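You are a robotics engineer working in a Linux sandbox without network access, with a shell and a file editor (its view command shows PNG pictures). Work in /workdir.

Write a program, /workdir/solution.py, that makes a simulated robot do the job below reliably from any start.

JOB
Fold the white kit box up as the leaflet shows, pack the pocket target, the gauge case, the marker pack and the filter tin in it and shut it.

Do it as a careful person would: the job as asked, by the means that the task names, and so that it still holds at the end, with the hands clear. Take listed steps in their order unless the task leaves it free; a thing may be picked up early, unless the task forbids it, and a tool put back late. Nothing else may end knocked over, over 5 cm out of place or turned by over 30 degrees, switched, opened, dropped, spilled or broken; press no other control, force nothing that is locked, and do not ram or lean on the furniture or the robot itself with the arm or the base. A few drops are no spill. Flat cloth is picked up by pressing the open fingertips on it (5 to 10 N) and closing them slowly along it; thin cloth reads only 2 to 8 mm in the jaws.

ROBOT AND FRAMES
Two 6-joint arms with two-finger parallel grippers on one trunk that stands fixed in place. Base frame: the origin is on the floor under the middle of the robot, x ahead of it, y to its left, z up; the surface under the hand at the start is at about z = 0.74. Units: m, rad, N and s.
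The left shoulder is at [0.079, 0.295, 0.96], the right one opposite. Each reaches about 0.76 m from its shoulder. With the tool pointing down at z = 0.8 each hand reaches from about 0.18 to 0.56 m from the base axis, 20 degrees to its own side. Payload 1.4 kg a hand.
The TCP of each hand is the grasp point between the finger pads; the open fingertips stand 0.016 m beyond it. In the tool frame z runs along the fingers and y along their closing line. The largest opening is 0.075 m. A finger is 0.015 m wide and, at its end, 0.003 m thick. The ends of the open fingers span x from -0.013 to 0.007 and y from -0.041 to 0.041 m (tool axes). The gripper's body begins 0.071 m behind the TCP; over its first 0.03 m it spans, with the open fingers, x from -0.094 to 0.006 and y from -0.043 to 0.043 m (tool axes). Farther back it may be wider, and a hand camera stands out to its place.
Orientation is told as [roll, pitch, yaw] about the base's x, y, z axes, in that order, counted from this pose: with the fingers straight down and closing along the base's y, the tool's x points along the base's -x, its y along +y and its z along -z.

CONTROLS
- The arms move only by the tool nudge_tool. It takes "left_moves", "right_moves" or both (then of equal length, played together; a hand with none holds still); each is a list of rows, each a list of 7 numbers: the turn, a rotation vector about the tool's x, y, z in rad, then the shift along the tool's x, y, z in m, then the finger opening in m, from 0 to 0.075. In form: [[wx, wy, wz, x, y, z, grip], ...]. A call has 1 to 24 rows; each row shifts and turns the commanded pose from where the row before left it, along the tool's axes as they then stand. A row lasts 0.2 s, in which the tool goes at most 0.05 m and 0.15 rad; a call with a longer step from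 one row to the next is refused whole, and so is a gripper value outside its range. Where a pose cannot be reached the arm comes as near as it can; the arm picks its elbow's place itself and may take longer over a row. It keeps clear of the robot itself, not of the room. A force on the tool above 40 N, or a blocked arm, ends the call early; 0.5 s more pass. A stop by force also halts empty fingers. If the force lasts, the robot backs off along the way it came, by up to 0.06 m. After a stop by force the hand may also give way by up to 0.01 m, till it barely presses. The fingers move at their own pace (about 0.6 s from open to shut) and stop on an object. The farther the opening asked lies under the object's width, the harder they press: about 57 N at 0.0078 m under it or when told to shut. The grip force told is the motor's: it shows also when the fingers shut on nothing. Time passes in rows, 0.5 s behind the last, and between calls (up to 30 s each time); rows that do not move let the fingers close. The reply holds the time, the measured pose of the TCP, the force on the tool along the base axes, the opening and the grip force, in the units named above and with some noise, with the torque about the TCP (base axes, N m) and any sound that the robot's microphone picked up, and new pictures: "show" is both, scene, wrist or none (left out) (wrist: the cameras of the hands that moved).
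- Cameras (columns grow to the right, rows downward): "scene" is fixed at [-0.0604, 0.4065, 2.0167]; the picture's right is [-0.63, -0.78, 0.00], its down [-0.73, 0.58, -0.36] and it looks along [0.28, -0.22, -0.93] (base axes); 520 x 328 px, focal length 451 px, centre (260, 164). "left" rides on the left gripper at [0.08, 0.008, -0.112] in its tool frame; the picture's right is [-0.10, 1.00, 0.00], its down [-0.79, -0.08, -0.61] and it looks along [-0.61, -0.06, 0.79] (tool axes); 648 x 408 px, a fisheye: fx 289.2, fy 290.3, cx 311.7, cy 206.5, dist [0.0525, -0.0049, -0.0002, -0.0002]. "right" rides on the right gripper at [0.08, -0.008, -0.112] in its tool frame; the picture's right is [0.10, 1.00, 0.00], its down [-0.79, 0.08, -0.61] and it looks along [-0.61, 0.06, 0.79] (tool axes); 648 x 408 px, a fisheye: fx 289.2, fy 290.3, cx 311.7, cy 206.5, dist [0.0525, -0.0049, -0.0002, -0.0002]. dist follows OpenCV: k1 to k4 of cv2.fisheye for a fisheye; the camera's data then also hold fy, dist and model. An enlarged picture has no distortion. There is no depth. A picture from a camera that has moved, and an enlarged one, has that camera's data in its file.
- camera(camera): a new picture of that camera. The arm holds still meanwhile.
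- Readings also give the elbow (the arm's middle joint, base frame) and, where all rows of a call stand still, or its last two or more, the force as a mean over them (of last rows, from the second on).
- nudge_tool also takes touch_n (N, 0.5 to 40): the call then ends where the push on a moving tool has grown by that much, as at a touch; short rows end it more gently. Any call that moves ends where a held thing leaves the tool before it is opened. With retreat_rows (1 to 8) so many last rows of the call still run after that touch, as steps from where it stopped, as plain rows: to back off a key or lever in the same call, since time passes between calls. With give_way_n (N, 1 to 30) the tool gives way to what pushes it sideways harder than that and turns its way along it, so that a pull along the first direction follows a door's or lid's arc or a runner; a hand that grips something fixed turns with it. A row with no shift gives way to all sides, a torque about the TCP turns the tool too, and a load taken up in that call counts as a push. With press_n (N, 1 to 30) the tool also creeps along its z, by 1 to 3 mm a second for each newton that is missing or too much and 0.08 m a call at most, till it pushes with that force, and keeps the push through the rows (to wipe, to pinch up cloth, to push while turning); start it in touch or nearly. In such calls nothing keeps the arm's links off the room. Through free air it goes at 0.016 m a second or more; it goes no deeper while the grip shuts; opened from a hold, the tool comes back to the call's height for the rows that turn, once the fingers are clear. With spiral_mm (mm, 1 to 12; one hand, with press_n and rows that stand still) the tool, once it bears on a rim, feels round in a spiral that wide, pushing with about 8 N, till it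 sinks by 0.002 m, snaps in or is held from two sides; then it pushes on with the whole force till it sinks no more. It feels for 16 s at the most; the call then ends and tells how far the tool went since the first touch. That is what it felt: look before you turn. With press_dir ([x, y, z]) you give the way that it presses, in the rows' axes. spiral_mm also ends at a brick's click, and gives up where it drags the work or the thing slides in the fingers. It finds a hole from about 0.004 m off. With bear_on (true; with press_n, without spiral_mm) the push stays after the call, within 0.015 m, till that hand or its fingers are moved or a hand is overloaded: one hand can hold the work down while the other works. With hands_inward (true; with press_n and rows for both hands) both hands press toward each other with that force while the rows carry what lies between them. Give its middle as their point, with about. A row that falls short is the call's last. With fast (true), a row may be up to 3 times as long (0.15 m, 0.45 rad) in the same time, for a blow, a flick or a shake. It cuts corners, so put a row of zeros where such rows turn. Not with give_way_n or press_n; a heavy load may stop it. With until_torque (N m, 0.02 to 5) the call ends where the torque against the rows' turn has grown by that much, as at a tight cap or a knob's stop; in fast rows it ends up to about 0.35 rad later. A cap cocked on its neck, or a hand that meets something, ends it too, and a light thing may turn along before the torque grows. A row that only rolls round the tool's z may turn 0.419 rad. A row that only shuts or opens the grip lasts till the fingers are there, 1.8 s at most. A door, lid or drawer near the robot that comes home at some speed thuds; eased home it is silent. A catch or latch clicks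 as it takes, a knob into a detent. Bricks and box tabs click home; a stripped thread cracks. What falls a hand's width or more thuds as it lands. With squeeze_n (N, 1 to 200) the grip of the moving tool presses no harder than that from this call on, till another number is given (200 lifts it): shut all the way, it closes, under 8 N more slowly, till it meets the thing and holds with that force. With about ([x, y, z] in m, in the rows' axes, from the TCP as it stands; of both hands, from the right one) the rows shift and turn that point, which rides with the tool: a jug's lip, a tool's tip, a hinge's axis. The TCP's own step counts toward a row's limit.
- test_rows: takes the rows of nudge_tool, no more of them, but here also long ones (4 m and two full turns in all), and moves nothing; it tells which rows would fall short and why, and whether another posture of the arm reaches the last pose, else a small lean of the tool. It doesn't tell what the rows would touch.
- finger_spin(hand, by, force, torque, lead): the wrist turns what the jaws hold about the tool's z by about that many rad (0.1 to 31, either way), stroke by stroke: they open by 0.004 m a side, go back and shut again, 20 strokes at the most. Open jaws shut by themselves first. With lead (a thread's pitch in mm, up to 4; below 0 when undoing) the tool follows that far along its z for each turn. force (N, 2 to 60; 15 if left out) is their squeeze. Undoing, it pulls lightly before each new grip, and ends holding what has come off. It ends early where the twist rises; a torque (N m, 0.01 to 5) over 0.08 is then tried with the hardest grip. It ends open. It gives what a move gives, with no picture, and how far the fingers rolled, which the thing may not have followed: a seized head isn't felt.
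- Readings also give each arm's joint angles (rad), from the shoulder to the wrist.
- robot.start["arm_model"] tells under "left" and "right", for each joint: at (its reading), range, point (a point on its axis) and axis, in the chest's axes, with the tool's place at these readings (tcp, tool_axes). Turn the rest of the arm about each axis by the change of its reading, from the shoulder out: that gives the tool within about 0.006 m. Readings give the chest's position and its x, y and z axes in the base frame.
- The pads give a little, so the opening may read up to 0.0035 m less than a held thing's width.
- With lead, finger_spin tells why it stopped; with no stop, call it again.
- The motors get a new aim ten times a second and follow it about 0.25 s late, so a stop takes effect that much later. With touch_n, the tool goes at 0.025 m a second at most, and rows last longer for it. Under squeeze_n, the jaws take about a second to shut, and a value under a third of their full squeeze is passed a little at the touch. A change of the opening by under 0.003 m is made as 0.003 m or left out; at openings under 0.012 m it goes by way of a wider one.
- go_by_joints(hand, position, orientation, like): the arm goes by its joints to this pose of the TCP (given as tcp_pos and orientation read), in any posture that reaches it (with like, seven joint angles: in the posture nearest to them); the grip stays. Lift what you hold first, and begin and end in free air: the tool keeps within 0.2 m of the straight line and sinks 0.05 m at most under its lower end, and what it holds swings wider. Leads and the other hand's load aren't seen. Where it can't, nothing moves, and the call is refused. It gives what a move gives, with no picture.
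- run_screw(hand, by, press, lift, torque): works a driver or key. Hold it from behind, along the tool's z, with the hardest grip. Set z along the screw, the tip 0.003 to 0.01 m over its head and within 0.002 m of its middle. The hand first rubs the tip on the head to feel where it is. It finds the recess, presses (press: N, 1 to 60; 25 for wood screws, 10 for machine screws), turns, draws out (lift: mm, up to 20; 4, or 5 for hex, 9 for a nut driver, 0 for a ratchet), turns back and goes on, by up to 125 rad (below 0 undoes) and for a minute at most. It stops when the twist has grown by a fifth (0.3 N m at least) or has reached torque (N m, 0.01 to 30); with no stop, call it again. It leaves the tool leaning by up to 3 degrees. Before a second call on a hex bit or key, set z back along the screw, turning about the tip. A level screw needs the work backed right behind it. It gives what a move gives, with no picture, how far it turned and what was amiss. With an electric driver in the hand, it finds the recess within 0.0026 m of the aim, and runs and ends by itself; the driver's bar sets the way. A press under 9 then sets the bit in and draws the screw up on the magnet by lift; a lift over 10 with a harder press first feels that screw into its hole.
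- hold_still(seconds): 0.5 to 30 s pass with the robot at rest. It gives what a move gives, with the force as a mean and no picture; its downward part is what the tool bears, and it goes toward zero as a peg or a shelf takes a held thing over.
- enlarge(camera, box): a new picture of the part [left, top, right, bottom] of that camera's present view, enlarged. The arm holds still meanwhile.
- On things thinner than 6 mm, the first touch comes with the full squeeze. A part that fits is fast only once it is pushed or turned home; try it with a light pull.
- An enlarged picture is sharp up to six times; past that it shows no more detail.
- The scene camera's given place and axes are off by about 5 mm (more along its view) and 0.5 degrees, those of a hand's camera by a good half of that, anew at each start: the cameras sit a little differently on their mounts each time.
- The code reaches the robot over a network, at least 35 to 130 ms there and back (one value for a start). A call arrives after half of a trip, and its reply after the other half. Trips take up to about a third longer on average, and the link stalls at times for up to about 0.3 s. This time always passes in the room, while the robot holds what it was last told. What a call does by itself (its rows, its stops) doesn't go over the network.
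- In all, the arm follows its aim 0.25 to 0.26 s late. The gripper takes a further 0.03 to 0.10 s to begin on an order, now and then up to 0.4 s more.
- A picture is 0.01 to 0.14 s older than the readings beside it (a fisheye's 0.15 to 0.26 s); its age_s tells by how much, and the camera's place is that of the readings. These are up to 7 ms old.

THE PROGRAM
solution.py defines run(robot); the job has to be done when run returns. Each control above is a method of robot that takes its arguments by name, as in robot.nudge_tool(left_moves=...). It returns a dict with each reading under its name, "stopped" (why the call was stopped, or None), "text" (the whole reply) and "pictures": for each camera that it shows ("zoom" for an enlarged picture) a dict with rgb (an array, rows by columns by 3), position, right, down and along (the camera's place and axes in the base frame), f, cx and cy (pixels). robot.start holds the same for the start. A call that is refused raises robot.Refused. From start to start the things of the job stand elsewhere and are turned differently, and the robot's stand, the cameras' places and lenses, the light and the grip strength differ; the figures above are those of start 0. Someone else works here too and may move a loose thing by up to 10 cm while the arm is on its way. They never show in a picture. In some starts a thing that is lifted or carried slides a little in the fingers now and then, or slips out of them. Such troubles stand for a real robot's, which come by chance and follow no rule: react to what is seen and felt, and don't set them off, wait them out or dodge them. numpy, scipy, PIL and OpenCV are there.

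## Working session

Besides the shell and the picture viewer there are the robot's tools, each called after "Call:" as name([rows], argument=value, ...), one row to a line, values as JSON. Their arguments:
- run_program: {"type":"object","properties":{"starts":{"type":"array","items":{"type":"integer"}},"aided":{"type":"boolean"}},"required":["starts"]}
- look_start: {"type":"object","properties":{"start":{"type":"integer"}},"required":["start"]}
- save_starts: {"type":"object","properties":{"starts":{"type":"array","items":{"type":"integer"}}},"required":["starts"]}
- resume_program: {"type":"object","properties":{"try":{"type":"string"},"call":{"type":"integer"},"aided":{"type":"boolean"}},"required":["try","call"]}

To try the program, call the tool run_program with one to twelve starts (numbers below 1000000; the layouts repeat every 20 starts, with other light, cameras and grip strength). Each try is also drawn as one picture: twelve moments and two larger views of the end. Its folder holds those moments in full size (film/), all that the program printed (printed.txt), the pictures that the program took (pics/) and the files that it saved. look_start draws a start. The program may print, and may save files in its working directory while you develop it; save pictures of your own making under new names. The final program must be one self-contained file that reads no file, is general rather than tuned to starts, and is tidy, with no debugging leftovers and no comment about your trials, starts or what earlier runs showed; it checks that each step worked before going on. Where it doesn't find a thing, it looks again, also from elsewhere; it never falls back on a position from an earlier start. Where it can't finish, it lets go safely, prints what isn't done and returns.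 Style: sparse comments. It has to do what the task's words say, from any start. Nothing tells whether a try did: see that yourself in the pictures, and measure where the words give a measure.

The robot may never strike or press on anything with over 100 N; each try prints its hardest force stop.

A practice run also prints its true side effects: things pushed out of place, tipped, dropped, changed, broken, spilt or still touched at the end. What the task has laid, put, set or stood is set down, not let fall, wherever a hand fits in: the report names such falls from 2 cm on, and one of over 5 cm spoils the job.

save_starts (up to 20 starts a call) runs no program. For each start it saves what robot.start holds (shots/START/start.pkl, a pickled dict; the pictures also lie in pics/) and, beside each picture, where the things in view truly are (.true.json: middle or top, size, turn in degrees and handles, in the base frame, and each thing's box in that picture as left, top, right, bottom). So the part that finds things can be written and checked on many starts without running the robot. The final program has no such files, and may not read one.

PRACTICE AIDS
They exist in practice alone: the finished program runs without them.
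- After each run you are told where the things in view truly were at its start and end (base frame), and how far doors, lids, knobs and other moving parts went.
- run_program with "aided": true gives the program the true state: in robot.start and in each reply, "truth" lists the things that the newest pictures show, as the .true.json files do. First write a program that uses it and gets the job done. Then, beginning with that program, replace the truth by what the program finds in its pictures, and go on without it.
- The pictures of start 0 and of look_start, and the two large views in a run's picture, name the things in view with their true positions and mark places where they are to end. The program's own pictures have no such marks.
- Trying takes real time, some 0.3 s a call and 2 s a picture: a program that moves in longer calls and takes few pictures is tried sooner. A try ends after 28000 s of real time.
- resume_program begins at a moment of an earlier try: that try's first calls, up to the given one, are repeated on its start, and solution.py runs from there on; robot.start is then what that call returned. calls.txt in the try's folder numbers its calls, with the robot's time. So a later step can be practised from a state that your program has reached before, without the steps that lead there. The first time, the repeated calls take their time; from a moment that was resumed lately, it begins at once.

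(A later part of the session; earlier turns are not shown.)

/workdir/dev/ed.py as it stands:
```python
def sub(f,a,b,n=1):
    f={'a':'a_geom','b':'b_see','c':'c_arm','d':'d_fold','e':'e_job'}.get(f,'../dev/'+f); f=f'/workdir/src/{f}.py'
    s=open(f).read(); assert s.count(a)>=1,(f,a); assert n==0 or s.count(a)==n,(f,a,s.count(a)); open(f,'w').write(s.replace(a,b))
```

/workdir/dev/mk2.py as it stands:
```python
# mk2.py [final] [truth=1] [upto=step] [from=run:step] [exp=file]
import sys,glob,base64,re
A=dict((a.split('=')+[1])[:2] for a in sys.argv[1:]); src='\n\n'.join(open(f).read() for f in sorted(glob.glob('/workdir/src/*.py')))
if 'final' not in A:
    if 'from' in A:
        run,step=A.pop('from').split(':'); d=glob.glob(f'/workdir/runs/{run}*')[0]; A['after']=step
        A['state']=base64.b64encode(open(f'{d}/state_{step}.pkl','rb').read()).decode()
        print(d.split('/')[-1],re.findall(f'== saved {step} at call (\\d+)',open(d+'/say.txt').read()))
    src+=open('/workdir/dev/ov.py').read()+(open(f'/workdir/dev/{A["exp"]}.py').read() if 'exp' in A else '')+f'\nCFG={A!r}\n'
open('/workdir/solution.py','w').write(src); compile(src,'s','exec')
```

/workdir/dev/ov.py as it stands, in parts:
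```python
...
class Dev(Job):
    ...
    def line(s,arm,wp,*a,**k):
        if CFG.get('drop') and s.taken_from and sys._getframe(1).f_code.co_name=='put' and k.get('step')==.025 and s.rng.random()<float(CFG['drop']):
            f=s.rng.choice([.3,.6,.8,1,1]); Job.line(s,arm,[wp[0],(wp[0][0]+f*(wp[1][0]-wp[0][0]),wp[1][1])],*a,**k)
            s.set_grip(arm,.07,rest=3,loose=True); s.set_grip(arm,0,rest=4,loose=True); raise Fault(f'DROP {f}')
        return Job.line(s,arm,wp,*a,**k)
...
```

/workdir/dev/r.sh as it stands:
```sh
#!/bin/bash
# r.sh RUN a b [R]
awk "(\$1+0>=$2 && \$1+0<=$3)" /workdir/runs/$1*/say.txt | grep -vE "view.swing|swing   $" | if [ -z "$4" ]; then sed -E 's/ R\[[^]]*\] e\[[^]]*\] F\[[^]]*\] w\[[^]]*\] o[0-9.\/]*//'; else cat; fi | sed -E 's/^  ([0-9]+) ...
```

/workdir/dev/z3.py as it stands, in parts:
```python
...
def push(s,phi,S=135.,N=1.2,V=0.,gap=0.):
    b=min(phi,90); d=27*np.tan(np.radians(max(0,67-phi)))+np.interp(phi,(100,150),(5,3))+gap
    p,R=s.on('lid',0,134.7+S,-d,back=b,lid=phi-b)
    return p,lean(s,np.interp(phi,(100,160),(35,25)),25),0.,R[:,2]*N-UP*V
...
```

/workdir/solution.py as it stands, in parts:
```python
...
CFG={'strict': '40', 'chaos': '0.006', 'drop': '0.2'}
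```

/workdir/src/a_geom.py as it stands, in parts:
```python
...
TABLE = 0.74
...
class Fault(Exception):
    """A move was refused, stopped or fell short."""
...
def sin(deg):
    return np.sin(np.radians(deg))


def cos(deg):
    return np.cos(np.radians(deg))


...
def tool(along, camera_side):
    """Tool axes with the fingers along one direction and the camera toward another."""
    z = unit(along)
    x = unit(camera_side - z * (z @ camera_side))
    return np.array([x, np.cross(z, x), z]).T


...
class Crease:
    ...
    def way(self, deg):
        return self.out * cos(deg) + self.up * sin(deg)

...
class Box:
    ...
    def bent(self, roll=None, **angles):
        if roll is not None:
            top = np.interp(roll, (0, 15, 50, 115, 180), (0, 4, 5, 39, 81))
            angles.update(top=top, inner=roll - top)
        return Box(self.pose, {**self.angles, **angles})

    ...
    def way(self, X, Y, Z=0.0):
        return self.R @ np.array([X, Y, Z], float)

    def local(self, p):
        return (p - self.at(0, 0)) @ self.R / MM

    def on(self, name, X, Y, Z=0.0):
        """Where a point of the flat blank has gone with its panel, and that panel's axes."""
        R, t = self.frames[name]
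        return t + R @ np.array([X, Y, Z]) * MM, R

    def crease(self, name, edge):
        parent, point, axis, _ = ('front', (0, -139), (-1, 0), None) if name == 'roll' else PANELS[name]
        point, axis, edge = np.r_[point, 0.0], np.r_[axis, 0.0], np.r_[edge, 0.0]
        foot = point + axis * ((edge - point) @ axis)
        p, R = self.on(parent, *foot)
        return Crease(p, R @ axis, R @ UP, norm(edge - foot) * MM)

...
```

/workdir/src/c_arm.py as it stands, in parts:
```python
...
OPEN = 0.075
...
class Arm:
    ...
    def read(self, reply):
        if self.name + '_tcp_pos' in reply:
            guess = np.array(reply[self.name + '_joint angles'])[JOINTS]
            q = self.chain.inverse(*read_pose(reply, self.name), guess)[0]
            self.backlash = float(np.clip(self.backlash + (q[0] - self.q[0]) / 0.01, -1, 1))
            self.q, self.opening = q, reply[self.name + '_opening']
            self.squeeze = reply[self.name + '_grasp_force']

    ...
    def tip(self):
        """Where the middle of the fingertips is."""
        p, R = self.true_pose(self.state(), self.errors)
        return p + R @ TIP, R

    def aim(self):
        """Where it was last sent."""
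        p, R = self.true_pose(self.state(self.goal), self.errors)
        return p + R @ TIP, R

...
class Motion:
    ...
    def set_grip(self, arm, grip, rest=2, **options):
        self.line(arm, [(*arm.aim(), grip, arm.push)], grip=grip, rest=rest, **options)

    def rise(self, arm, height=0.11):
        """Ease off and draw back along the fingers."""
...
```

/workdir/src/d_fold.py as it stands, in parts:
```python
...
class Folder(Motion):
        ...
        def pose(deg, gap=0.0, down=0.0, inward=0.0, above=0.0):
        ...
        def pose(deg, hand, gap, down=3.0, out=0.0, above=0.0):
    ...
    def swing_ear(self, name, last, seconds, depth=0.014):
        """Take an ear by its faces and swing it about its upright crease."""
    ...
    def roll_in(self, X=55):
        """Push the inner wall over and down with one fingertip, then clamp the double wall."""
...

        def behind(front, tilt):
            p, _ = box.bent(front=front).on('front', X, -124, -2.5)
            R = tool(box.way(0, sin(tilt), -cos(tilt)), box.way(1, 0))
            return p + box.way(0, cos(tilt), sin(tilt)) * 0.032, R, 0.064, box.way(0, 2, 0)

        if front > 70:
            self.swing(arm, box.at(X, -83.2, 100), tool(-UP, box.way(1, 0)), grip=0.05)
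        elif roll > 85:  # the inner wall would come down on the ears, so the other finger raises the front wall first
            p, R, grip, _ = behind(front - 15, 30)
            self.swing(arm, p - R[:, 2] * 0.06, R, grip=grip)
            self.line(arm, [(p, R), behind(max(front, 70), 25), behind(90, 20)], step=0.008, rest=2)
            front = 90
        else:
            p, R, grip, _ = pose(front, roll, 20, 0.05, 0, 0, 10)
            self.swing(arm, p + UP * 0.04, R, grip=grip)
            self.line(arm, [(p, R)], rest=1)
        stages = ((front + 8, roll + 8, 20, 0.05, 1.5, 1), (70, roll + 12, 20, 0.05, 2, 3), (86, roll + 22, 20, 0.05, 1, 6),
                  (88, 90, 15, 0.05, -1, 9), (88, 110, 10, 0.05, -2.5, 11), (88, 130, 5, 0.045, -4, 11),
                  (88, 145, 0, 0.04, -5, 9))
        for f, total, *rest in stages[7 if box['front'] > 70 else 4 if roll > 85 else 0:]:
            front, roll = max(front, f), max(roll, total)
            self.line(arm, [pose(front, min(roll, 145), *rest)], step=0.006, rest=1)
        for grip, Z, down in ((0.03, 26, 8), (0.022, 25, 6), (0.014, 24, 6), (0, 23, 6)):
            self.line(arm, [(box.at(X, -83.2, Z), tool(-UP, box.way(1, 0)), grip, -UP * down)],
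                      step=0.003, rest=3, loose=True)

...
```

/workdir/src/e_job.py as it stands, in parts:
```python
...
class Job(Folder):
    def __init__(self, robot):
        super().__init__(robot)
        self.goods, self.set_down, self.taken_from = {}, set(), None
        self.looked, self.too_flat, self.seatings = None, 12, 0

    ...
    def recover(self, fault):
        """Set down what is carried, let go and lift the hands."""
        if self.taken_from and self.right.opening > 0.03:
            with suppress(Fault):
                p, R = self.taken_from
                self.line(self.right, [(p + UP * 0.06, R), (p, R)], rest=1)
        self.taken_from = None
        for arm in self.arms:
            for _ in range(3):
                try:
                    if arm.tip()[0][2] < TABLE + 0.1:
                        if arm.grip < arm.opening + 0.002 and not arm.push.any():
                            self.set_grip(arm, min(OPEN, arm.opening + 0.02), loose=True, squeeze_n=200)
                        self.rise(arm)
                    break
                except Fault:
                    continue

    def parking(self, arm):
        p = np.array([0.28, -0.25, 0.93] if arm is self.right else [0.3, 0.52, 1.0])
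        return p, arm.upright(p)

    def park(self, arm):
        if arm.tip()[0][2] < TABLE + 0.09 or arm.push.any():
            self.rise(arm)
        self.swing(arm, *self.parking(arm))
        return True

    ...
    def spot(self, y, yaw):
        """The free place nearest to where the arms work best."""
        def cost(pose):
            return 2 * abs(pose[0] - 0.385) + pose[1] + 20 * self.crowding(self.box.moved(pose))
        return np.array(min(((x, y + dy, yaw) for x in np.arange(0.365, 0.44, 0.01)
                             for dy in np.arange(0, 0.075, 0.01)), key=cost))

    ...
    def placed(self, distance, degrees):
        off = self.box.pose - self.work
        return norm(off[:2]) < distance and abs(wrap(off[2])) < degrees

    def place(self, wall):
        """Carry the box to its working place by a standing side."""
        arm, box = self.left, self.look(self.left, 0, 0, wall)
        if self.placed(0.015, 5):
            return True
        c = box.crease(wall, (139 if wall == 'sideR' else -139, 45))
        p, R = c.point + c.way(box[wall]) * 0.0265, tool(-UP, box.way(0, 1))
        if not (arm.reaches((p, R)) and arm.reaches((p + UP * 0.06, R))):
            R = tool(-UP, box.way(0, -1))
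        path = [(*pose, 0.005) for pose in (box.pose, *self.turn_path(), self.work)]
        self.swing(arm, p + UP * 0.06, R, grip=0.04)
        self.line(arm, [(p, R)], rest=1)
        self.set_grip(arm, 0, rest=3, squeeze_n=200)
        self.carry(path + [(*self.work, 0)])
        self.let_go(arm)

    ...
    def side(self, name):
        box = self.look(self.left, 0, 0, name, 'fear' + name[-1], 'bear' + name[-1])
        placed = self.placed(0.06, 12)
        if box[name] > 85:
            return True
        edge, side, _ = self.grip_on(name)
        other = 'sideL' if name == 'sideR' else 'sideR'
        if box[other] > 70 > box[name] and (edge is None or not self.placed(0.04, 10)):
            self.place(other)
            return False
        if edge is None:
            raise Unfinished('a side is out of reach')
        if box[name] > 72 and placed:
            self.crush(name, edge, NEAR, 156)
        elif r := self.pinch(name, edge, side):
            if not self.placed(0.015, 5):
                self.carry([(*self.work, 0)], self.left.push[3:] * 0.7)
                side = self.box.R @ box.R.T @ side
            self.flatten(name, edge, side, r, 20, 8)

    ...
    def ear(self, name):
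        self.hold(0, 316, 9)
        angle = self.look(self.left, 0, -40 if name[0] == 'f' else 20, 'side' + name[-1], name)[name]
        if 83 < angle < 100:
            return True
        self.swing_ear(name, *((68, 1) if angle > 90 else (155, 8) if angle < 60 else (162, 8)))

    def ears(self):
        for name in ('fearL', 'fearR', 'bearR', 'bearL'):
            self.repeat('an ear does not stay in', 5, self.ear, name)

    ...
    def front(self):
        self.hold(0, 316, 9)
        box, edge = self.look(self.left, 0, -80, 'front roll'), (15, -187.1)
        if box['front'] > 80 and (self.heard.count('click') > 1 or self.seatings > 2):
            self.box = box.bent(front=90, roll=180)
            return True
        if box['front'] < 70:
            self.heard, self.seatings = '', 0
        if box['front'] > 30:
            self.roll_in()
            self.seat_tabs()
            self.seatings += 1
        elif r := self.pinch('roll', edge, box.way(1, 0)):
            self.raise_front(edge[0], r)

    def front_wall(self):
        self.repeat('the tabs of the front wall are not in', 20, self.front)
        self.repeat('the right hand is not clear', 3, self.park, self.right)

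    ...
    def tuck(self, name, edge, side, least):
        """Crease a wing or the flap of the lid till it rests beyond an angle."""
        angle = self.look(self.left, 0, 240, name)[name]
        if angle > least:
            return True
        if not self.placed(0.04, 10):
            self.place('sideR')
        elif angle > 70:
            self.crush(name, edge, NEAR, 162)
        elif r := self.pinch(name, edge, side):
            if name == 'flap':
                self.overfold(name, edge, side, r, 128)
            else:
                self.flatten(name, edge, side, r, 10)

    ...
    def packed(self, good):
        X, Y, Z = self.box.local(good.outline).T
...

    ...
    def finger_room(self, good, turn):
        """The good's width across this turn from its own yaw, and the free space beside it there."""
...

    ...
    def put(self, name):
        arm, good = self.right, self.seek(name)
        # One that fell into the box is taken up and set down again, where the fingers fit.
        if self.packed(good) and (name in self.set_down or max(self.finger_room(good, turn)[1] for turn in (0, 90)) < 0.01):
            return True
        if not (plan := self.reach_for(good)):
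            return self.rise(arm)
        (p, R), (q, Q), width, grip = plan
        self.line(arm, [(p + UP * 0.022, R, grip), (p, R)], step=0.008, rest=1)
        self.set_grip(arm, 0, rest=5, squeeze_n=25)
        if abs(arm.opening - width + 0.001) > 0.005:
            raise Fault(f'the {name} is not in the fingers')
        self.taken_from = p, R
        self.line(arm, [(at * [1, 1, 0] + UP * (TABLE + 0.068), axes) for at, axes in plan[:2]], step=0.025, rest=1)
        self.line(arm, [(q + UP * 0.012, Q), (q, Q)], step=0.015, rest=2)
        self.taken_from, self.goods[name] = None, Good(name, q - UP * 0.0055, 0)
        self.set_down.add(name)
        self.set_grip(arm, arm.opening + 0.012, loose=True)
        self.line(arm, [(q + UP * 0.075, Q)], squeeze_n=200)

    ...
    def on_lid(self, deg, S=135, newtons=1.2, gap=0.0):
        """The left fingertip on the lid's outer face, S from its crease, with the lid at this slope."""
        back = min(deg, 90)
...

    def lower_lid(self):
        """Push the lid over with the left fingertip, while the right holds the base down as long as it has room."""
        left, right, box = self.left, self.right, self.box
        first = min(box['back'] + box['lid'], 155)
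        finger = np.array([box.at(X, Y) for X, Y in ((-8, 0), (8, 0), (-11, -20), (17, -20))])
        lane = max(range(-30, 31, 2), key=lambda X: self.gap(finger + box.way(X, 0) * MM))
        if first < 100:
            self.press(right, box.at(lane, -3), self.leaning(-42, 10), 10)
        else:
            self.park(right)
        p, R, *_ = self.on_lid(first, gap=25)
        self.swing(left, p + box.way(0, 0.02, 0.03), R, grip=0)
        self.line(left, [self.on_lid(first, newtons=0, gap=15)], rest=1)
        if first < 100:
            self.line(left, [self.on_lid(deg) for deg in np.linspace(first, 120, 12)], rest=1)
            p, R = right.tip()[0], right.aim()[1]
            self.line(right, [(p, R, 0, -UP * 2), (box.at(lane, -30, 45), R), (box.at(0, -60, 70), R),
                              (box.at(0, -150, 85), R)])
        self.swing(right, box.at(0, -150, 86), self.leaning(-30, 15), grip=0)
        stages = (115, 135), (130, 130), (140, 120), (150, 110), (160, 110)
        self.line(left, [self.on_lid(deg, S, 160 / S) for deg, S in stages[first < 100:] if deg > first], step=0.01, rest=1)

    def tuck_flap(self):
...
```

```bash
cd /workdir/dev; ./r.sh 107_start114 282 305; ./r.sh 107_start114 328 334;  ./r.sh 107_start111 290 303
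```

```text
282 roll_in L[53 -81 40] e[-2 -4 6] F[0 -4 -17] w[0 0 0] o45.6/3   
283 roll_in L[53 -79 39] e[-2 -1 12] F[0 -6 -15] w[0 1 1] o41.1/7 fearR=94 inner=119 front=79 sideR=92 fearL=94  
284 roll_in L[53 -79 39] e[-2 4 13] F[1 -1 -19] w[1 0 1] o32.6/15 inner=122 top=4 front=82  
285 roll_in L[54 -79 25] e[-1 5 0] F[0 -1 -6] w[1 0 1] o21.1/2 fearR=90 inner=140 top=12 front=90 fearL=90  
286 roll_in L[54 -81 24] e[-1 2 0] F[0 -1 -6] w[1 0 0] o15.6/12 inner=134 top=28  
287 roll_in L[54 -83 23] e[-1 0 0] F[0 0 -6] w[0 0 0] o9.2/42 inner=127 top=49  
288 seat_tabs L[59 -82 17] e[1 1 0] F[0 0 0] w[1 0 0] o10.9/10 inner=125  
290 seat_tabs L[60 -83 17] e[2 0 0] F[6 0 -11] w[0 -1 0] o10.5/4   
291 seat_tabs L[63 -84 16] e[5 -1 -1] F[10 0 -17] w[-1 -1 0] o10.2/4 inner=110 top=69  
292 seat_tabs L[65 -83 13] e[7 0 -4] F[12 0 -20] w[-1 -2 0] o10.2/4   
293 seat_tabs L[65 -85 13] e[7 -1 -4] F[12 0 -20] w[-1 -2 0] o13.3/0 inner=108  
294 seat_tabs L[60 -85 17] e[2 -1 0] F[4 0 -8] w[-1 -1 -1] o8.8/33 inner=110  
295 seat_tabs L[60 -85 17] e[2 -2 0] F[4 0 -8] w[-1 -1 -1] o12.9/0   
296 seat_tabs L[65 -84 14] e[7 -1 -3] F[11 0 -19] w[-1 -2 0] o9.5/4   
297 seat_tabs L[65 -84 13] e[7 -1 -4] F[13 0 -22] w[-1 -2 0] o9.5/4   
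298 seat_tabs L[65 -85 13] e[7 -1 -4] F[13 0 -22] w[-1 -2 0] o12.6/0 inner=108 top=71  
299 seat_tabs L[60 -85 17] e[2 -1 0] F[5 0 -8] w[-1 -1 -1] o8.8/34 inner=110  
300 seat_tabs L[60 -84 17] e[2 -1 0] F[4 0 -8] w[-1 -1 0] o10.2/4 top=69  
301 seat_tabs L[64 -84 15] e[6 -1 -2] F[11 0 -19] w[-1 -2 0] o10.2/3   
302 seat_tabs L[65 -84 13] e[7 -1 -4] F[13 0 -21] w[-1 -2 0] o10.2/2   
303 seat_tabs L[65 -85 13] e[7 -2 -4] F[13 0 -22] w[-2 -2 0] o13.3/0 inner=108 top=71  
304 seat_tabs L[60 -85 17] e[2 -2 0] F[4 0 -8] w[-1 -1 -1] o8.8/33 inner=110  
305 seat_tabs L[60 -85 17] e[2 -2 0] F[5 0 -9] w[-1 -1 0] o12.9/0 top=69  

331 swing L[57 -118 90] e[2 1 -1] F[0 0 0] w[0 0 0] o64.3/0   
332 roll_in L[58 -62 50] e[3 -3 0] F[0 3 0] w[-1 0 0] o64.6/1 BOX[376 313 179]t2 front=75  
333 roll_in L[52 -89 28] e[0 -1 0] F[0 0 0] w[0 0 0] o48.6/44 BOX[377 313 179] inner=98 front=54 top=24  !! row 5
334 set_grip L[52 -90 27] e[0 -1 0] F[0 0 0] w[0 0 0] o68.7/0 inner=80 top=32  

291 swing L[56 -120 89] e[1 1 0] F[0 0 0] w[0 0 0] o63.6/0   
292 roll_in L[58 -62 47] e[3 -3 -3] F[-1 2 2] w[-1 0 0] o63.9/1 BOX[367 321 180]t2 fearR=88 front=76  
293 roll_in L[45 -97 26] e[-10 -24 -17] F[0 0 1] w[-6 2 -1] o50.5/0 BOX[367 321 180] front=52  
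294 roll_in L[44 -102 18] e[-11 -27 -15] F[0 0 1] w[-6 2 0] o44.5/0   
295 roll_in L[47 -104 15] e[-8 -27 -11] F[0 0 2] w[-6 2 0] o41.5/0 fearR=86  
296 roll_in L[48 -94 17] e[-7 -11 -9] F[0 2 -3] w[-2 1 0] o28.5/2 fearR=84 front=64 top=10 inner=58 sideR=80  
297 roll_in L[47 -94 18] e[-8 -11 -7] F[0 2 -2] w[-2 1 0] o21.2/13 front=69 top=8 inner=46  
298 roll_in L[47 -93 20] e[-8 -10 -4] F[0 2 -4] w[-2 1 0] o17.6/33 front=72 top=10 inner=36 sideR=77  
299 roll_in L[48 -91 23] e[-7 -8 0] F[1 1 -9] w[-1 1 0] o12.7/46 front=77 inner=25 sideR=73  
301 seat_tabs L[28 -102 49] e[-30 -19 32] F[6 2 -12] w[-2 7 -3] o13.8/28 BOX[389 325 177]t5 fearR=83 top=14 inner=24 front=75 lid=-2  
302 seat_tabs L[24 -102 53] e[0 -1 0] F[0 0 0] w[0 0 0] o9.1/5 BOX[390 330 176]t5 fearR=87 top=5 inner=14 front=84  !! row 5
303 set_grip L[25 -102 51] e[2 -1 -2] F[0 0 0] w[0 0 1] o29.2/0 BOX[390 324 176] inner=38 top=7 front=63 lid=0 sideR=69 wingL=1  
```

```bash
cd /workdir/dev; ./r.sh 106_start80 240 264; for r in 81 82 72 88 83 99 90 78 86 85 87; do grep -E "front.(roll_in|seat_tabs)" ../runs/106_start$r/say.txt | sed -E 's/.* o([0-9.]+)\/[0-9]+/o\1/; s/(BOX\[[^]]*\]t?[0-9]*|fear.=[0-9]+|side.=[0-9]+|bear.=[0-9]+)//g; s/inner=/i/; s/top=/t/; s/front=/f/; s/ +/ /g' | tail -n +5 | tr '\n' '|' | sed 's/ |/|/g; s/o[0-9.]*//g' | cut -c1-220; echo; done
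```

```text
240 roll_in L[56 -161 68] e[1 1 0] F[0 0 0] w[0 0 0] o50.1/0   
241 roll_in L[57 -132 71] e[2 4 0] F[0 0 0] w[1 0 0] o50.1/0 inner=59 front=50  
242 roll_in L[57 -103 69] e[2 1 -4] F[0 1 -2] w[0 -1 0] o49.8/0 inner=67 top=5 front=66  
243 roll_in L[55 -83 55] e[0 -5 -8] F[0 1 -3] w[-1 0 0] o50.1/0 inner=84 top=8 front=76  
244 roll_in L[55 -88 46] e[0 -14 -9] F[-1 0 -4] w[-3 0 0] o50.1/0 inner=101 top=10 front=72  
245 roll_in L[55 -89 40] e[0 -14 -4] F[-1 -1 -8] w[-3 0 0] o50.1/1 inner=110  
246 roll_in L[56 -87 41] e[1 -10 7] F[0 -4 -15] w[-2 0 0] o44.7/2 front=74  
247 roll_in L[56 -85 42] e[1 -7 15] F[0 -6 -18] w[-1 0 0] o39.9/5   
248 roll_in L[55 -83 41] e[0 0 15] F[0 -1 -19] w[0 0 0] o31.2/7 fearR=91 inner=116 front=78 sideR=92 fearL=90  
249 roll_in L[56 -82 39] e[1 1 14] F[0 -1 -17] w[0 -1 0] o24.3/11 top=7 inner=123 front=83 fearL=92  
251 roll_in L[57 -81 31] e[2 2 7] F[0 -1 -11] w[1 -1 0] o15.0/7   
252 roll_in L[57 -82 30] e[2 1 7] F[0 -1 -11] w[1 -1 0] o11.7/45 top=30 inner=134  
253 seat_tabs L[57 -82 32] e[-1 1 15] F[2 -1 -7] w[1 0 0] o11.1/15 top=38 inner=130  
254 seat_tabs L[62 -83 26] e[4 0 9] F[9 -1 -17] w[-1 -2 0] o10.8/14 top=47 inner=127  
255 seat_tabs L[67 -83 18] e[9 0 1] F[11 0 -20] w[0 -3 -1] o10.8/6 inner=122 top=54  
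257 seat_tabs L[68 -83 17] e[10 0 0] F[12 0 -21] w[0 -3 -1] o8.4/56   
258 seat_tabs L[70 -82 13] e[12 1 -4] F[11 0 -19] w[0 -4 -1] o13.2/0 inner=108 top=70  
259 seat_tabs L[65 -84 17] e[7 -1 0] F[4 0 -8] w[0 -3 -2] o8.7/34 inner=111  
260 seat_tabs L[65 -84 17] e[7 0 0] F[3 0 -7] w[0 -2 -1] o10.8/6   
261 seat_tabs L[70 -82 13] e[12 1 -4] F[9 0 -16] w[0 -3 -1] o10.2/4   
262 seat_tabs L[70 -82 13] e[12 1 -4] F[11 0 -19] w[0 -4 -1] o10.2/4 inner=109  
263 seat_tabs L[70 -82 11] e[12 1 -6] F[12 0 -19] w[0 -4 -1] o13.2/0 inner=92 top=88 click, click 
264 seat_tabs L[61 -81 74] e[3 3 -6] F[0 0 6] w[0 0 0] o39.6/0 top=87  

 t10 i98| i119 f85| f90 i138| t14| t11| i136 t20| i131 t35| i123 t56| i121|| i111 t67| i109 t70|||| i99 t82 click, click| i97|

 t11 i101 f80| i118 f84| f90 i137| t13|| t19|| t56| i123 t53| i121 t55| i99 t80 click, click| t88 i92|

 t10 i100| i121 f87| f90 i135 t13| t15| t13||| i124 t55|| i121 t58||| i92 t89 click, click||

 t11 i98| t12 i120 f87| f90 i134| t16| t13| i132 t24| i128 t40| i124 t55| t53| i122 t56| i107 t73|| i96 t85 click, click||

 t12 i97| i115 f85| f90 i135| i138 t14| t11| t16| i131 t34| i126 t52| i124| i122 t54| i120 t57|||

 t10 i98| i116 f90| t15 i119| t21 i122| i126 t19| t27| i124 t43| t56| i121| t59| i113 t66| i100 t81 click, click| i97|

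 t10 i103 f80| t11 i120 f85| f90 i138||| t18| i130 t37| i124 t55| t52| i121 t56|| i99 t82 click, click| t88 i92|

 t11 i101 f79| i118 f83| i131 f88| i138 t14 f90| t11|| i130 t36| i125 t52|| i122| i119 t58|| t87 i92|

 t11 i100 f82| i118 f86| t12 f90 i135| t15| t12| t18| i129 t36| i125 t53| i122| t55| i118 t59| i98 t82 click, click||

 t11 i95| i117 f86| f90 i134| t15| t12| t18| i130 t35| i125 t53| i122 t54| t56| i115 t63|| t87 i92|

 t10 i99| i118 f86| t12 f90 i136| t15| t11| t30| i128 t38| i124 t54| t51|| i116 t62| i98 t82 click, click||
```

```bash
cd /workdir/dev; grep "^look" ../runs/107_start115/say.txt | awk '$2>190 && $2<250' | cut -c1-90; ./r.sh 107_start115 204 208; grep "FAULT 207" ../runs/107_start115/say.txt | cut -c1-260; for r in 78 72 80 99; do grep "^look" ../runs/106_start$r/say.txt | grep ears | head -1 | cut -c1-60; done
python3 - <<'E'
from ed import sub
sub('e',"np.arange(0.365, 0.44, 0.01)","np.arange(0.375, 0.44, 0.01)")
sub('e',"self.goods, self.set_down, self.taken_from = {}, set(), None","self.goods, self.taken_from = {}, None")
sub('e',"""        # One that fell into the box is taken up and set down again, where the fingers fit.
        if self.packed(good) and (name in self.set_down or max(self.finger_room(good, turn)[1] for turn in (0, 90)) < 0.01):
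""","""        if self.packed(good):
""")
sub('e',"        self.set_down.add(name)\n","")
sub('e',"""        stages = (115, 135), (130, 130), (140, 120), (150, 110), (160, 110)
        self.line(left, [self.on_lid(deg, S, 160 / S) for deg, S in stages[first < 100:] if deg > first], step=0.01, rest=1)
""","""        stages = (122, 135), (130, 130), (140, 120), (150, 110), (160, 110)
        self.line(left, [self.on_lid(deg, S, 160 / S) for deg, S in stages if deg > first], step=0.01, rest=1)
""")
s=open('../src/e_job.py').read()
a=s.index("        self.taken_from = None\n        for arm in self.arms:"); b=s.index("    def parking")
s=s[:a]+'''        self.taken_from = None
        for _ in range(4):
            with suppress(Fault):
                self.release(self.left)
                if self.right.tip()[0][2] < TABLE + 0.1:
                    self.park(self.left)
                    self.release(self.right)
                return

    def release(self, arm):
        height = arm.tip()[0][2] - TABLE
        if arm.opening > max(arm.grip, 0.001) and arm.squeeze > 5 or height < 0.1 and not arm.push.any():
            self.set_grip(arm, min(OPEN, arm.opening + 0.02), loose=True, squeeze_n=200)
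        self.rise(arm, max(0.11, height + 0.03 * (height < 0.25)))

'''+s[b:]
open('../src/e_job.py','w').write(s)
sub('e',"""    def place(self, wall):""","""    def astray(self):
        \"\"\"Whether the box has wandered too far; after a setback a little is too far.\"\"\"
        return not (self.placed(0.015, 5) if self.setbacks else self.placed(0.04, 10))

    def place(self, wall):""")
sub('e',"""        if self.placed(0.015, 5):
            return True
        c = box.crease(wall""","""        if self.placed(0.015, 5):
            return True
        if self.right.push.any():
            self.park(self.right)
        c = box.crease(wall""")
sub('e',"(edge is None or not self.placed(0.04, 10))","(edge is None or self.astray())")
sub('e',"""        if not self.placed(0.04, 10):
            self.place('sideR')
        elif angle > 70""","""        if self.astray():
            self.place('sideR')
        elif angle > 70""")
sub('e',"""        self.swing_ear(name, *((68, 1) if angle > 90 else (155, 8) if angle < 60 else (162, 8)))
""","""        if self.astray():
            self.place('sideR')
        else:
            self.swing_ear(name, *((68, 1) if angle > 90 else (155, 8) if angle < 60 else (162, 8)))
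""")
sub('e',"'an ear does not stay in', 5,","'an ear does not stay in', 10,")
sub('e',"""        if box['front'] > 30:
            self.roll_in()""","""        if self.astray():
            self.place('sideR')
        elif box['front'] > 30:
            self.roll_in()""")
# roll_in
sub('d',"""        def behind(front, tilt):
            p, _ = box.bent(front=front).on('front', X, -124, -2.5)
            R = tool(box.way(0, sin(tilt), -cos(tilt)), box.way(1, 0))
            return p + box.way(0, cos(tilt), sin(tilt)) * 0.032, R, 0.064, box.way(0, 2, 0)
""","""        def behind(front, tilt, grip, inward):
            p, _ = box.bent(front=front).on('front', X, -124, -2.5)
            R = tool(box.way(0, sin(tilt), -cos(tilt)), box.way(1, 0))
            return p + box.way(0, cos(tilt), sin(tilt)) * grip / 2, R, grip, box.way(0, inward)
""")
sub('d',"""            p, R, grip, _ = behind(front - 15, 30)
""","""            p, R, grip, _ = behind(front - 15, 30, 0.064, 0)
""")
sub('d',"""            self.line(arm, [(p, R), behind(max(front, 70), 25), behind(90, 20)], step=0.008, rest=2)
            front = 90
""","""            self.line(arm, [(p, R), behind(70, 25, grip, 3), behind(90, 22, grip, 6), behind(90, 22, 0.044, 6)],
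                      step=0.008, rest=2, loose=True)
            front, roll = 90, min(roll, 115)
""")
sub('d',"""((front + 8, roll + 8, 20, 0.05, 1.5, 1), (70, roll + 12, 20, 0.05, 2, 3), (86, roll + 22, 20, 0.05, 1, 6),
                  (88, 90, 15, 0.05, -1, 9), (88, 110, 10, 0.05, -2.5, 11), (88, 130, 5, 0.045, -4, 11),
                  (88, 145, 0, 0.04, -5, 9))""","""((front + 8, roll + 8, 20, 0.05, 2, 1), (70, roll + 12, 20, 0.05, 3, 3), (86, roll + 22, 20, 0.05, 3, 6),
                  (88, 90, 15, 0.048, 2, 9), (88, 110, 10, 0.046, 0, 11), (88, 130, 5, 0.045, -3, 11),
                  (88, 145, 0, 0.04, -5, 9))""")
sub('d',"""            self.line(arm, [pose(front, min(roll, 145), *rest)], step=0.006, rest=1)
""","""            self.line(arm, [pose(front, min(roll, 145), *rest)], step=0.006, rest=1, loose=True)
            if box.local(arm.tip()[0])[1] < box.local(arm.aim()[0])[1] - 20:
                raise Fault('the finger has slipped off the inner wall')
""")
E
cat > x1.py <<'E'

def main(s):
    seat=s.seat_tabs
    def fail(*a):
        s.seat_tabs=seat; raise Fault('TEST')
    if CFG.get('fail'): s.seat_tabs=fail
    s.front_wall()
E
python3 mk2.py from=106_start80:ears exp=x1 fail=1 strict=4 times=8
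```

```text
look 201 ears.ear [378 320 180] fearR=89 1.0s ERR [-3 -3 0] 
look 204 ears.ear [378 320 180]  1.1s ERR [-2 -2 0] 
look 219 ears.ear [378 320 180]  1.4s ERR [-3 -3 0] 
look 234 ears.ear [378 320 180]  1.0s ERR [-3 -2 0] 
look 247 ears.ear [378 320 180] bearR=89 1.1s ERR [-3 -2 0] 
206 swing L[112 116 94] e[0 0 1] F[0 0 -1] w[0 0 0] o44.6/0   
207 swing_ear L[114 114 50] e[0 0 0] F[0 0 0] w[0 0 0] o44.6/0   !! left hand out of reach, approached as far as the arm can: row 4 (row 4: the arm would meet the robot's
208 set_grip L[110 118 51] e[-5 3 1] F[0 0 -1] w[1 1 0] o64.6/0   

FAULT 207 ears left hand out of reach, approached as far as the arm can: row 4 (row 4: the arm would meet the robot's body; short by 0.016 m and 0.0 rad) ['ear', 'swing_ear', 'line', 'line']
look 115 ears.ear [379 317 179]  0.9s ERR [-0 -1 -0] 
look 115 ears.ear [381 319 179]  1.0s ERR [1 -1 0] 
look 149 ears.ear [366 352 180]  1.1s ERR [1 -1 0] 
look 100 ears.ear [389 317 180]  1.1s ERR [1 -2 -0] 
106_start80 ['204']
```

Call:
resume_program(try="106_start80", call=204, aided=true)

```text
start 80: the program ran to its end; ended at 702 s after 85 calls; force stops 0; side effects: none; picture: runs/108_start80/film.png
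truly, at the start (base frame, m): white kit box middle [0.345, 0.301, 0.741], turned 175.0 degrees; pocket target middle [0.293, -0.084, 0.752], turned -90.0 degrees; white kit box inside top [0.345, 0.299, 0.743], turned 175.0 degrees; gauge case middle [0.293, -0.16, 0.754], turned -90.0 degrees; marker pack middle [0.397, -0.084, 0.753], turned -90.0 degrees; filter tin middle [0.397, -0.16, 0.753], turned -90.0 degrees; white kit box back wall middle [0.335, 0.19, 0.741], turned to -0.0 degrees (shut 90.0, open 0.0); white kit box right back ear middle [0.22, 0.201, 0.741], turned to 0.0 degrees (shut 90.0, open 0.0); white kit box left back ear middle [0.45, 0.181, 0.741], turned to 0.0 degrees (shut 90.0, open 0.0); white kit box lid middle [0.326, 0.085, 0.741], turned to 0.0 degrees (shut 90.0, open 0.0); white kit box right side middle [0.229, 0.311, 0.741], turned to 0.0 degrees (shut 90.0, open 0.0); white kit box left side middle [0.46, 0.291, 0.741], turned to 0.0 degrees (shut 90.0, open 0.0); white kit box right lid wing middle [0.221, 0.091, 0.741], turned to 0.0 degrees (shut 90.0, open 0.0); white kit box left lid wing middle [0.431, 0.073, 0.741], turned to 0.0 degrees (shut 90.0, open 0.0); white kit box front wall middle [0.354, 0.411, 0.741], turned to -0.0 degrees (shut 90.0, open 0.0); white kit box wall top middle [0.357, 0.438, 0.741], turned to -0.0 degrees (shut 90.0, open 0.0)
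truly, at the end (base frame, m): white kit box middle [0.362, 0.355, 0.741], turned -179.0 degrees; pocket target middle [0.293, -0.084, 0.752], turned -90.0 degrees; white kit box inside top [0.362, 0.353, 0.743], turned -179.0 degrees; gauge case middle [0.293, -0.16, 0.754], turned -90.0 degrees; marker pack middle [0.397, -0.084, 0.753], turned -90.0 degrees; filter tin middle [0.397, -0.16, 0.753], turned -90.0 degrees; white kit box wall top middle [0.361, 0.438, 0.79], turned to 88.8 degrees (shut 90.0, open 0.0); white kit box inner wall middle [0.361, 0.434, 0.766], turned to 90.4 degrees (shut 90.0, open 0.0); white kit box front wall middle [0.361, 0.441, 0.766], turned to 89.4 degrees (shut 90.0, open 0.0); white kit box right side middle [0.27, 0.353, 0.766], turned to 90.3 degrees (shut 90.0, open 0.0); white kit box left side middle [0.453, 0.356, 0.766], turned to 89.5 degrees (shut 90.0, open 0.0); white kit box right back ear middle [0.298, 0.27, 0.765], turned to 88.3 degrees (shut 90.0, open 0.0); white kit box left back ear middle [0.428, 0.271, 0.766], turned to 87.7 degrees (shut 90.0, open 0.0); white kit box back wall middle [0.363, 0.244, 0.742], turned to 0.0 degrees (shut 90.0, open 0.0); kit goods tray middle [0.345, -0.122, 0.746], turned -90.0 degrees; white kit box lid middle [0.365, 0.138, 0.742], turned to -0.0 degrees (shut 90.0, open 0.0)
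truly, parts that move: white kit box back wall turns from 90 (shut) to 0 (open) degrees: -0 at the start, -0.8 to 0.5 on the way, 0 at the end; white kit box right back ear turns from 90 (shut) to 0 (open) degrees: 0 at the start, -47.1 to 155.6 on the way, 88.3 at the end; white kit box left back ear turns from 90 (shut) to 0 (open) degrees: 0 at the start, -38.5 to 154.8 on the way, 87.7 at the end; white kit box lid turns from 90 (shut) to 0 (open) degrees: 0 at the start, -0.7 to 0.4 on the way, -0 at the end; white kit box right side turns from 90 (shut) to 0 (open) degrees: 0 at the start, 0 to 154.3 on the way, 90.3 at the end; white kit box left side turns from 90 (shut) to 0 (open) degrees: 0 at the start, 0 to 151.9 on the way, 89.5 at the end; white kit box right lid wing turns from 90 (shut) to 0 (open) degrees: 0 at the start, 0 to 0.2 on the way, 0.1 at the end; white kit box left lid wing turns from 90 (shut) to 0 (open) degrees: 0 at the start, 0 to 0.1 on the way, 0.1 at the end
```

```bash
cd /workdir/dev && python3 br.py 108 | head -50; ./r.sh 108 236 290 | head -120
```

```text
10:25:28
## 108_start80
  END ok back=0 lid=-0 wingR=0 wingL=0 flap=-0
    leve 219:inner=11; take rais 235:front=44 inner=42 sideL=85; roll !251TEST ['front', 'fail']:fail 264:front=53 inner=66 sideL=88; roll seat CLICK@280 285:inner=99;
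237 swing L[55 -161 108] e[0 0 -1] F[0 0 0] w[0 0 0] o50.1/0   
238 roll_in L[55 -161 69] e[0 0 -1] F[0 0 -1] w[0 0 0] o50.1/0   
239 roll_in L[56 -129 73] e[1 6 -1] F[0 1 0] w[1 0 0] o50.1/0 inner=53 front=55  
240 roll_in L[57 -100 71] e[2 6 -5] F[0 1 0] w[1 -1 0] o49.8/0 inner=59 top=5 front=72  
241 roll_in L[57 -77 57] e[2 3 -9] F[0 1 -1] w[1 0 0] o49.8/0 inner=71 top=7 front=86  
242 roll_in L[56 -73 45] e[1 0 -10] F[0 0 -3] w[0 0 0] o47.1/0 top=10 inner=88 front=89  
243 roll_in L[56 -77 32] e[1 -5 -12] F[0 -1 -4] w[-1 0 0] o47.1/0 fearR=90 top=12 inner=109  
244 roll_in L[57 -81 27] e[2 -4 -6] F[0 -3 -6] w[0 0 0] o44.4/1 top=14 inner=118  
245 roll_in L[57 -82 26] e[2 -4 -1] F[0 -5 -7] w[-1 0 0] o40.5/2 inner=120 top=19  
246 roll_in L[57 -75 23] e[2 8 -3] F[0 -1 -6] w[2 0 0] o30.3/1   
248 roll_in L[56 -79 22] e[1 4 -3] F[0 -1 -4] w[1 0 0] o21.3/5   
250 roll_in L[56 -82 22] e[1 2 -2] F[0 0 -4] w[0 0 0] o13.8/5   
251 roll_in L[56 -84 21] e[1 -1 -2] F[0 0 -3] w[0 0 0] o8.1/55 top=56  
252 set_grip L[57 -81 19] e[2 2 -4] F[0 0 -1] w[1 0 0] o28.2/0 inner=114 top=42  
253 rise L[60 -77 15] e[2 4 -4] F[0 -1 -1] w[1 0 0] o28.2/0 front=89 top=40  
254 rise L[56 -79 121] e[-1 2 -1] F[0 0 0] w[0 0 0] o27.9/0 inner=73 top=25 front=52  
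256 swing L[65 -166 258] e[0 2 -2] F[0 0 1] w[0 0 0] o27.9/0   
257 rise   
258 rise   
260 swing   
261 press   
266 swing L[55 -120 90] e[0 0 -1] F[0 0 -1] w[0 0 0] o63.9/0   
267 roll_in L[60 -62 48] e[5 7 1] F[-1 5 1] w[1 -1 0] o44.7/2 BOX[362 354 -179]t3 front=90 fearL=90  
268 roll_in L[56 -74 29] e[1 -3 -13] F[0 -1 -2] w[-1 0 0] o44.4/0 BOX[362 354 -179] inner=95 top=33 front=80 fearL=89  
269 roll_in L[57 -78 27] e[2 -2 -6] F[0 -4 -8] w[0 0 0] o44.7/2 inner=105 top=28 front=83  
270 roll_in L[57 -84 16] e[2 -7 -10] F[-1 -4 -1] w[-1 0 0] o39.3/1 inner=118 front=88 top=36  
271 roll_in L[57 -77 17] e[2 6 -9] F[0 -1 -2] w[1 0 0] o29.7/0 inner=114 top=38  
272 roll_in L[57 -78 17] e[2 5 -8] F[0 -1 0] w[1 0 0] o22.2/1 inner=119  
273 roll_in L[57 -81 17] e[2 2 -7] F[0 0 -1] w[0 0 0] o13.5/8 inner=126 front=90 top=44  
274 roll_in L[56 -83 16] e[1 0 -7] F[0 0 0] w[0 0 0] o8.1/52 inner=123 top=56  
275 seat_tabs L[59 -82 18] e[1 2 1] F[1 0 -1] w[0 0 0] o10.5/10 top=53  
277 seat_tabs L[61 -83 14] e[3 0 -3] F[6 0 -10] w[0 -1 0] o10.5/6 top=56  
278 seat_tabs L[64 -83 13] e[6 0 -4] F[9 0 -15] w[0 -2 0] o10.2/4 inner=109 top=69  
279 seat_tabs L[67 -82 10] e[9 1 -7] F[11 0 -17] w[0 -2 0] o10.2/4   
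280 seat_tabs L[66 -82 10] e[8 1 -7] F[11 0 -19] w[0 -3 0] o13.2/1 inner=90 top=90 click, click 
281 seat_tabs L[58 -82 80] e[0 1 0] F[0 0 -1] w[0 0 0] o40.2/0 top=89  
286 rise   
287 rise sideL=90  
289 swing   
```

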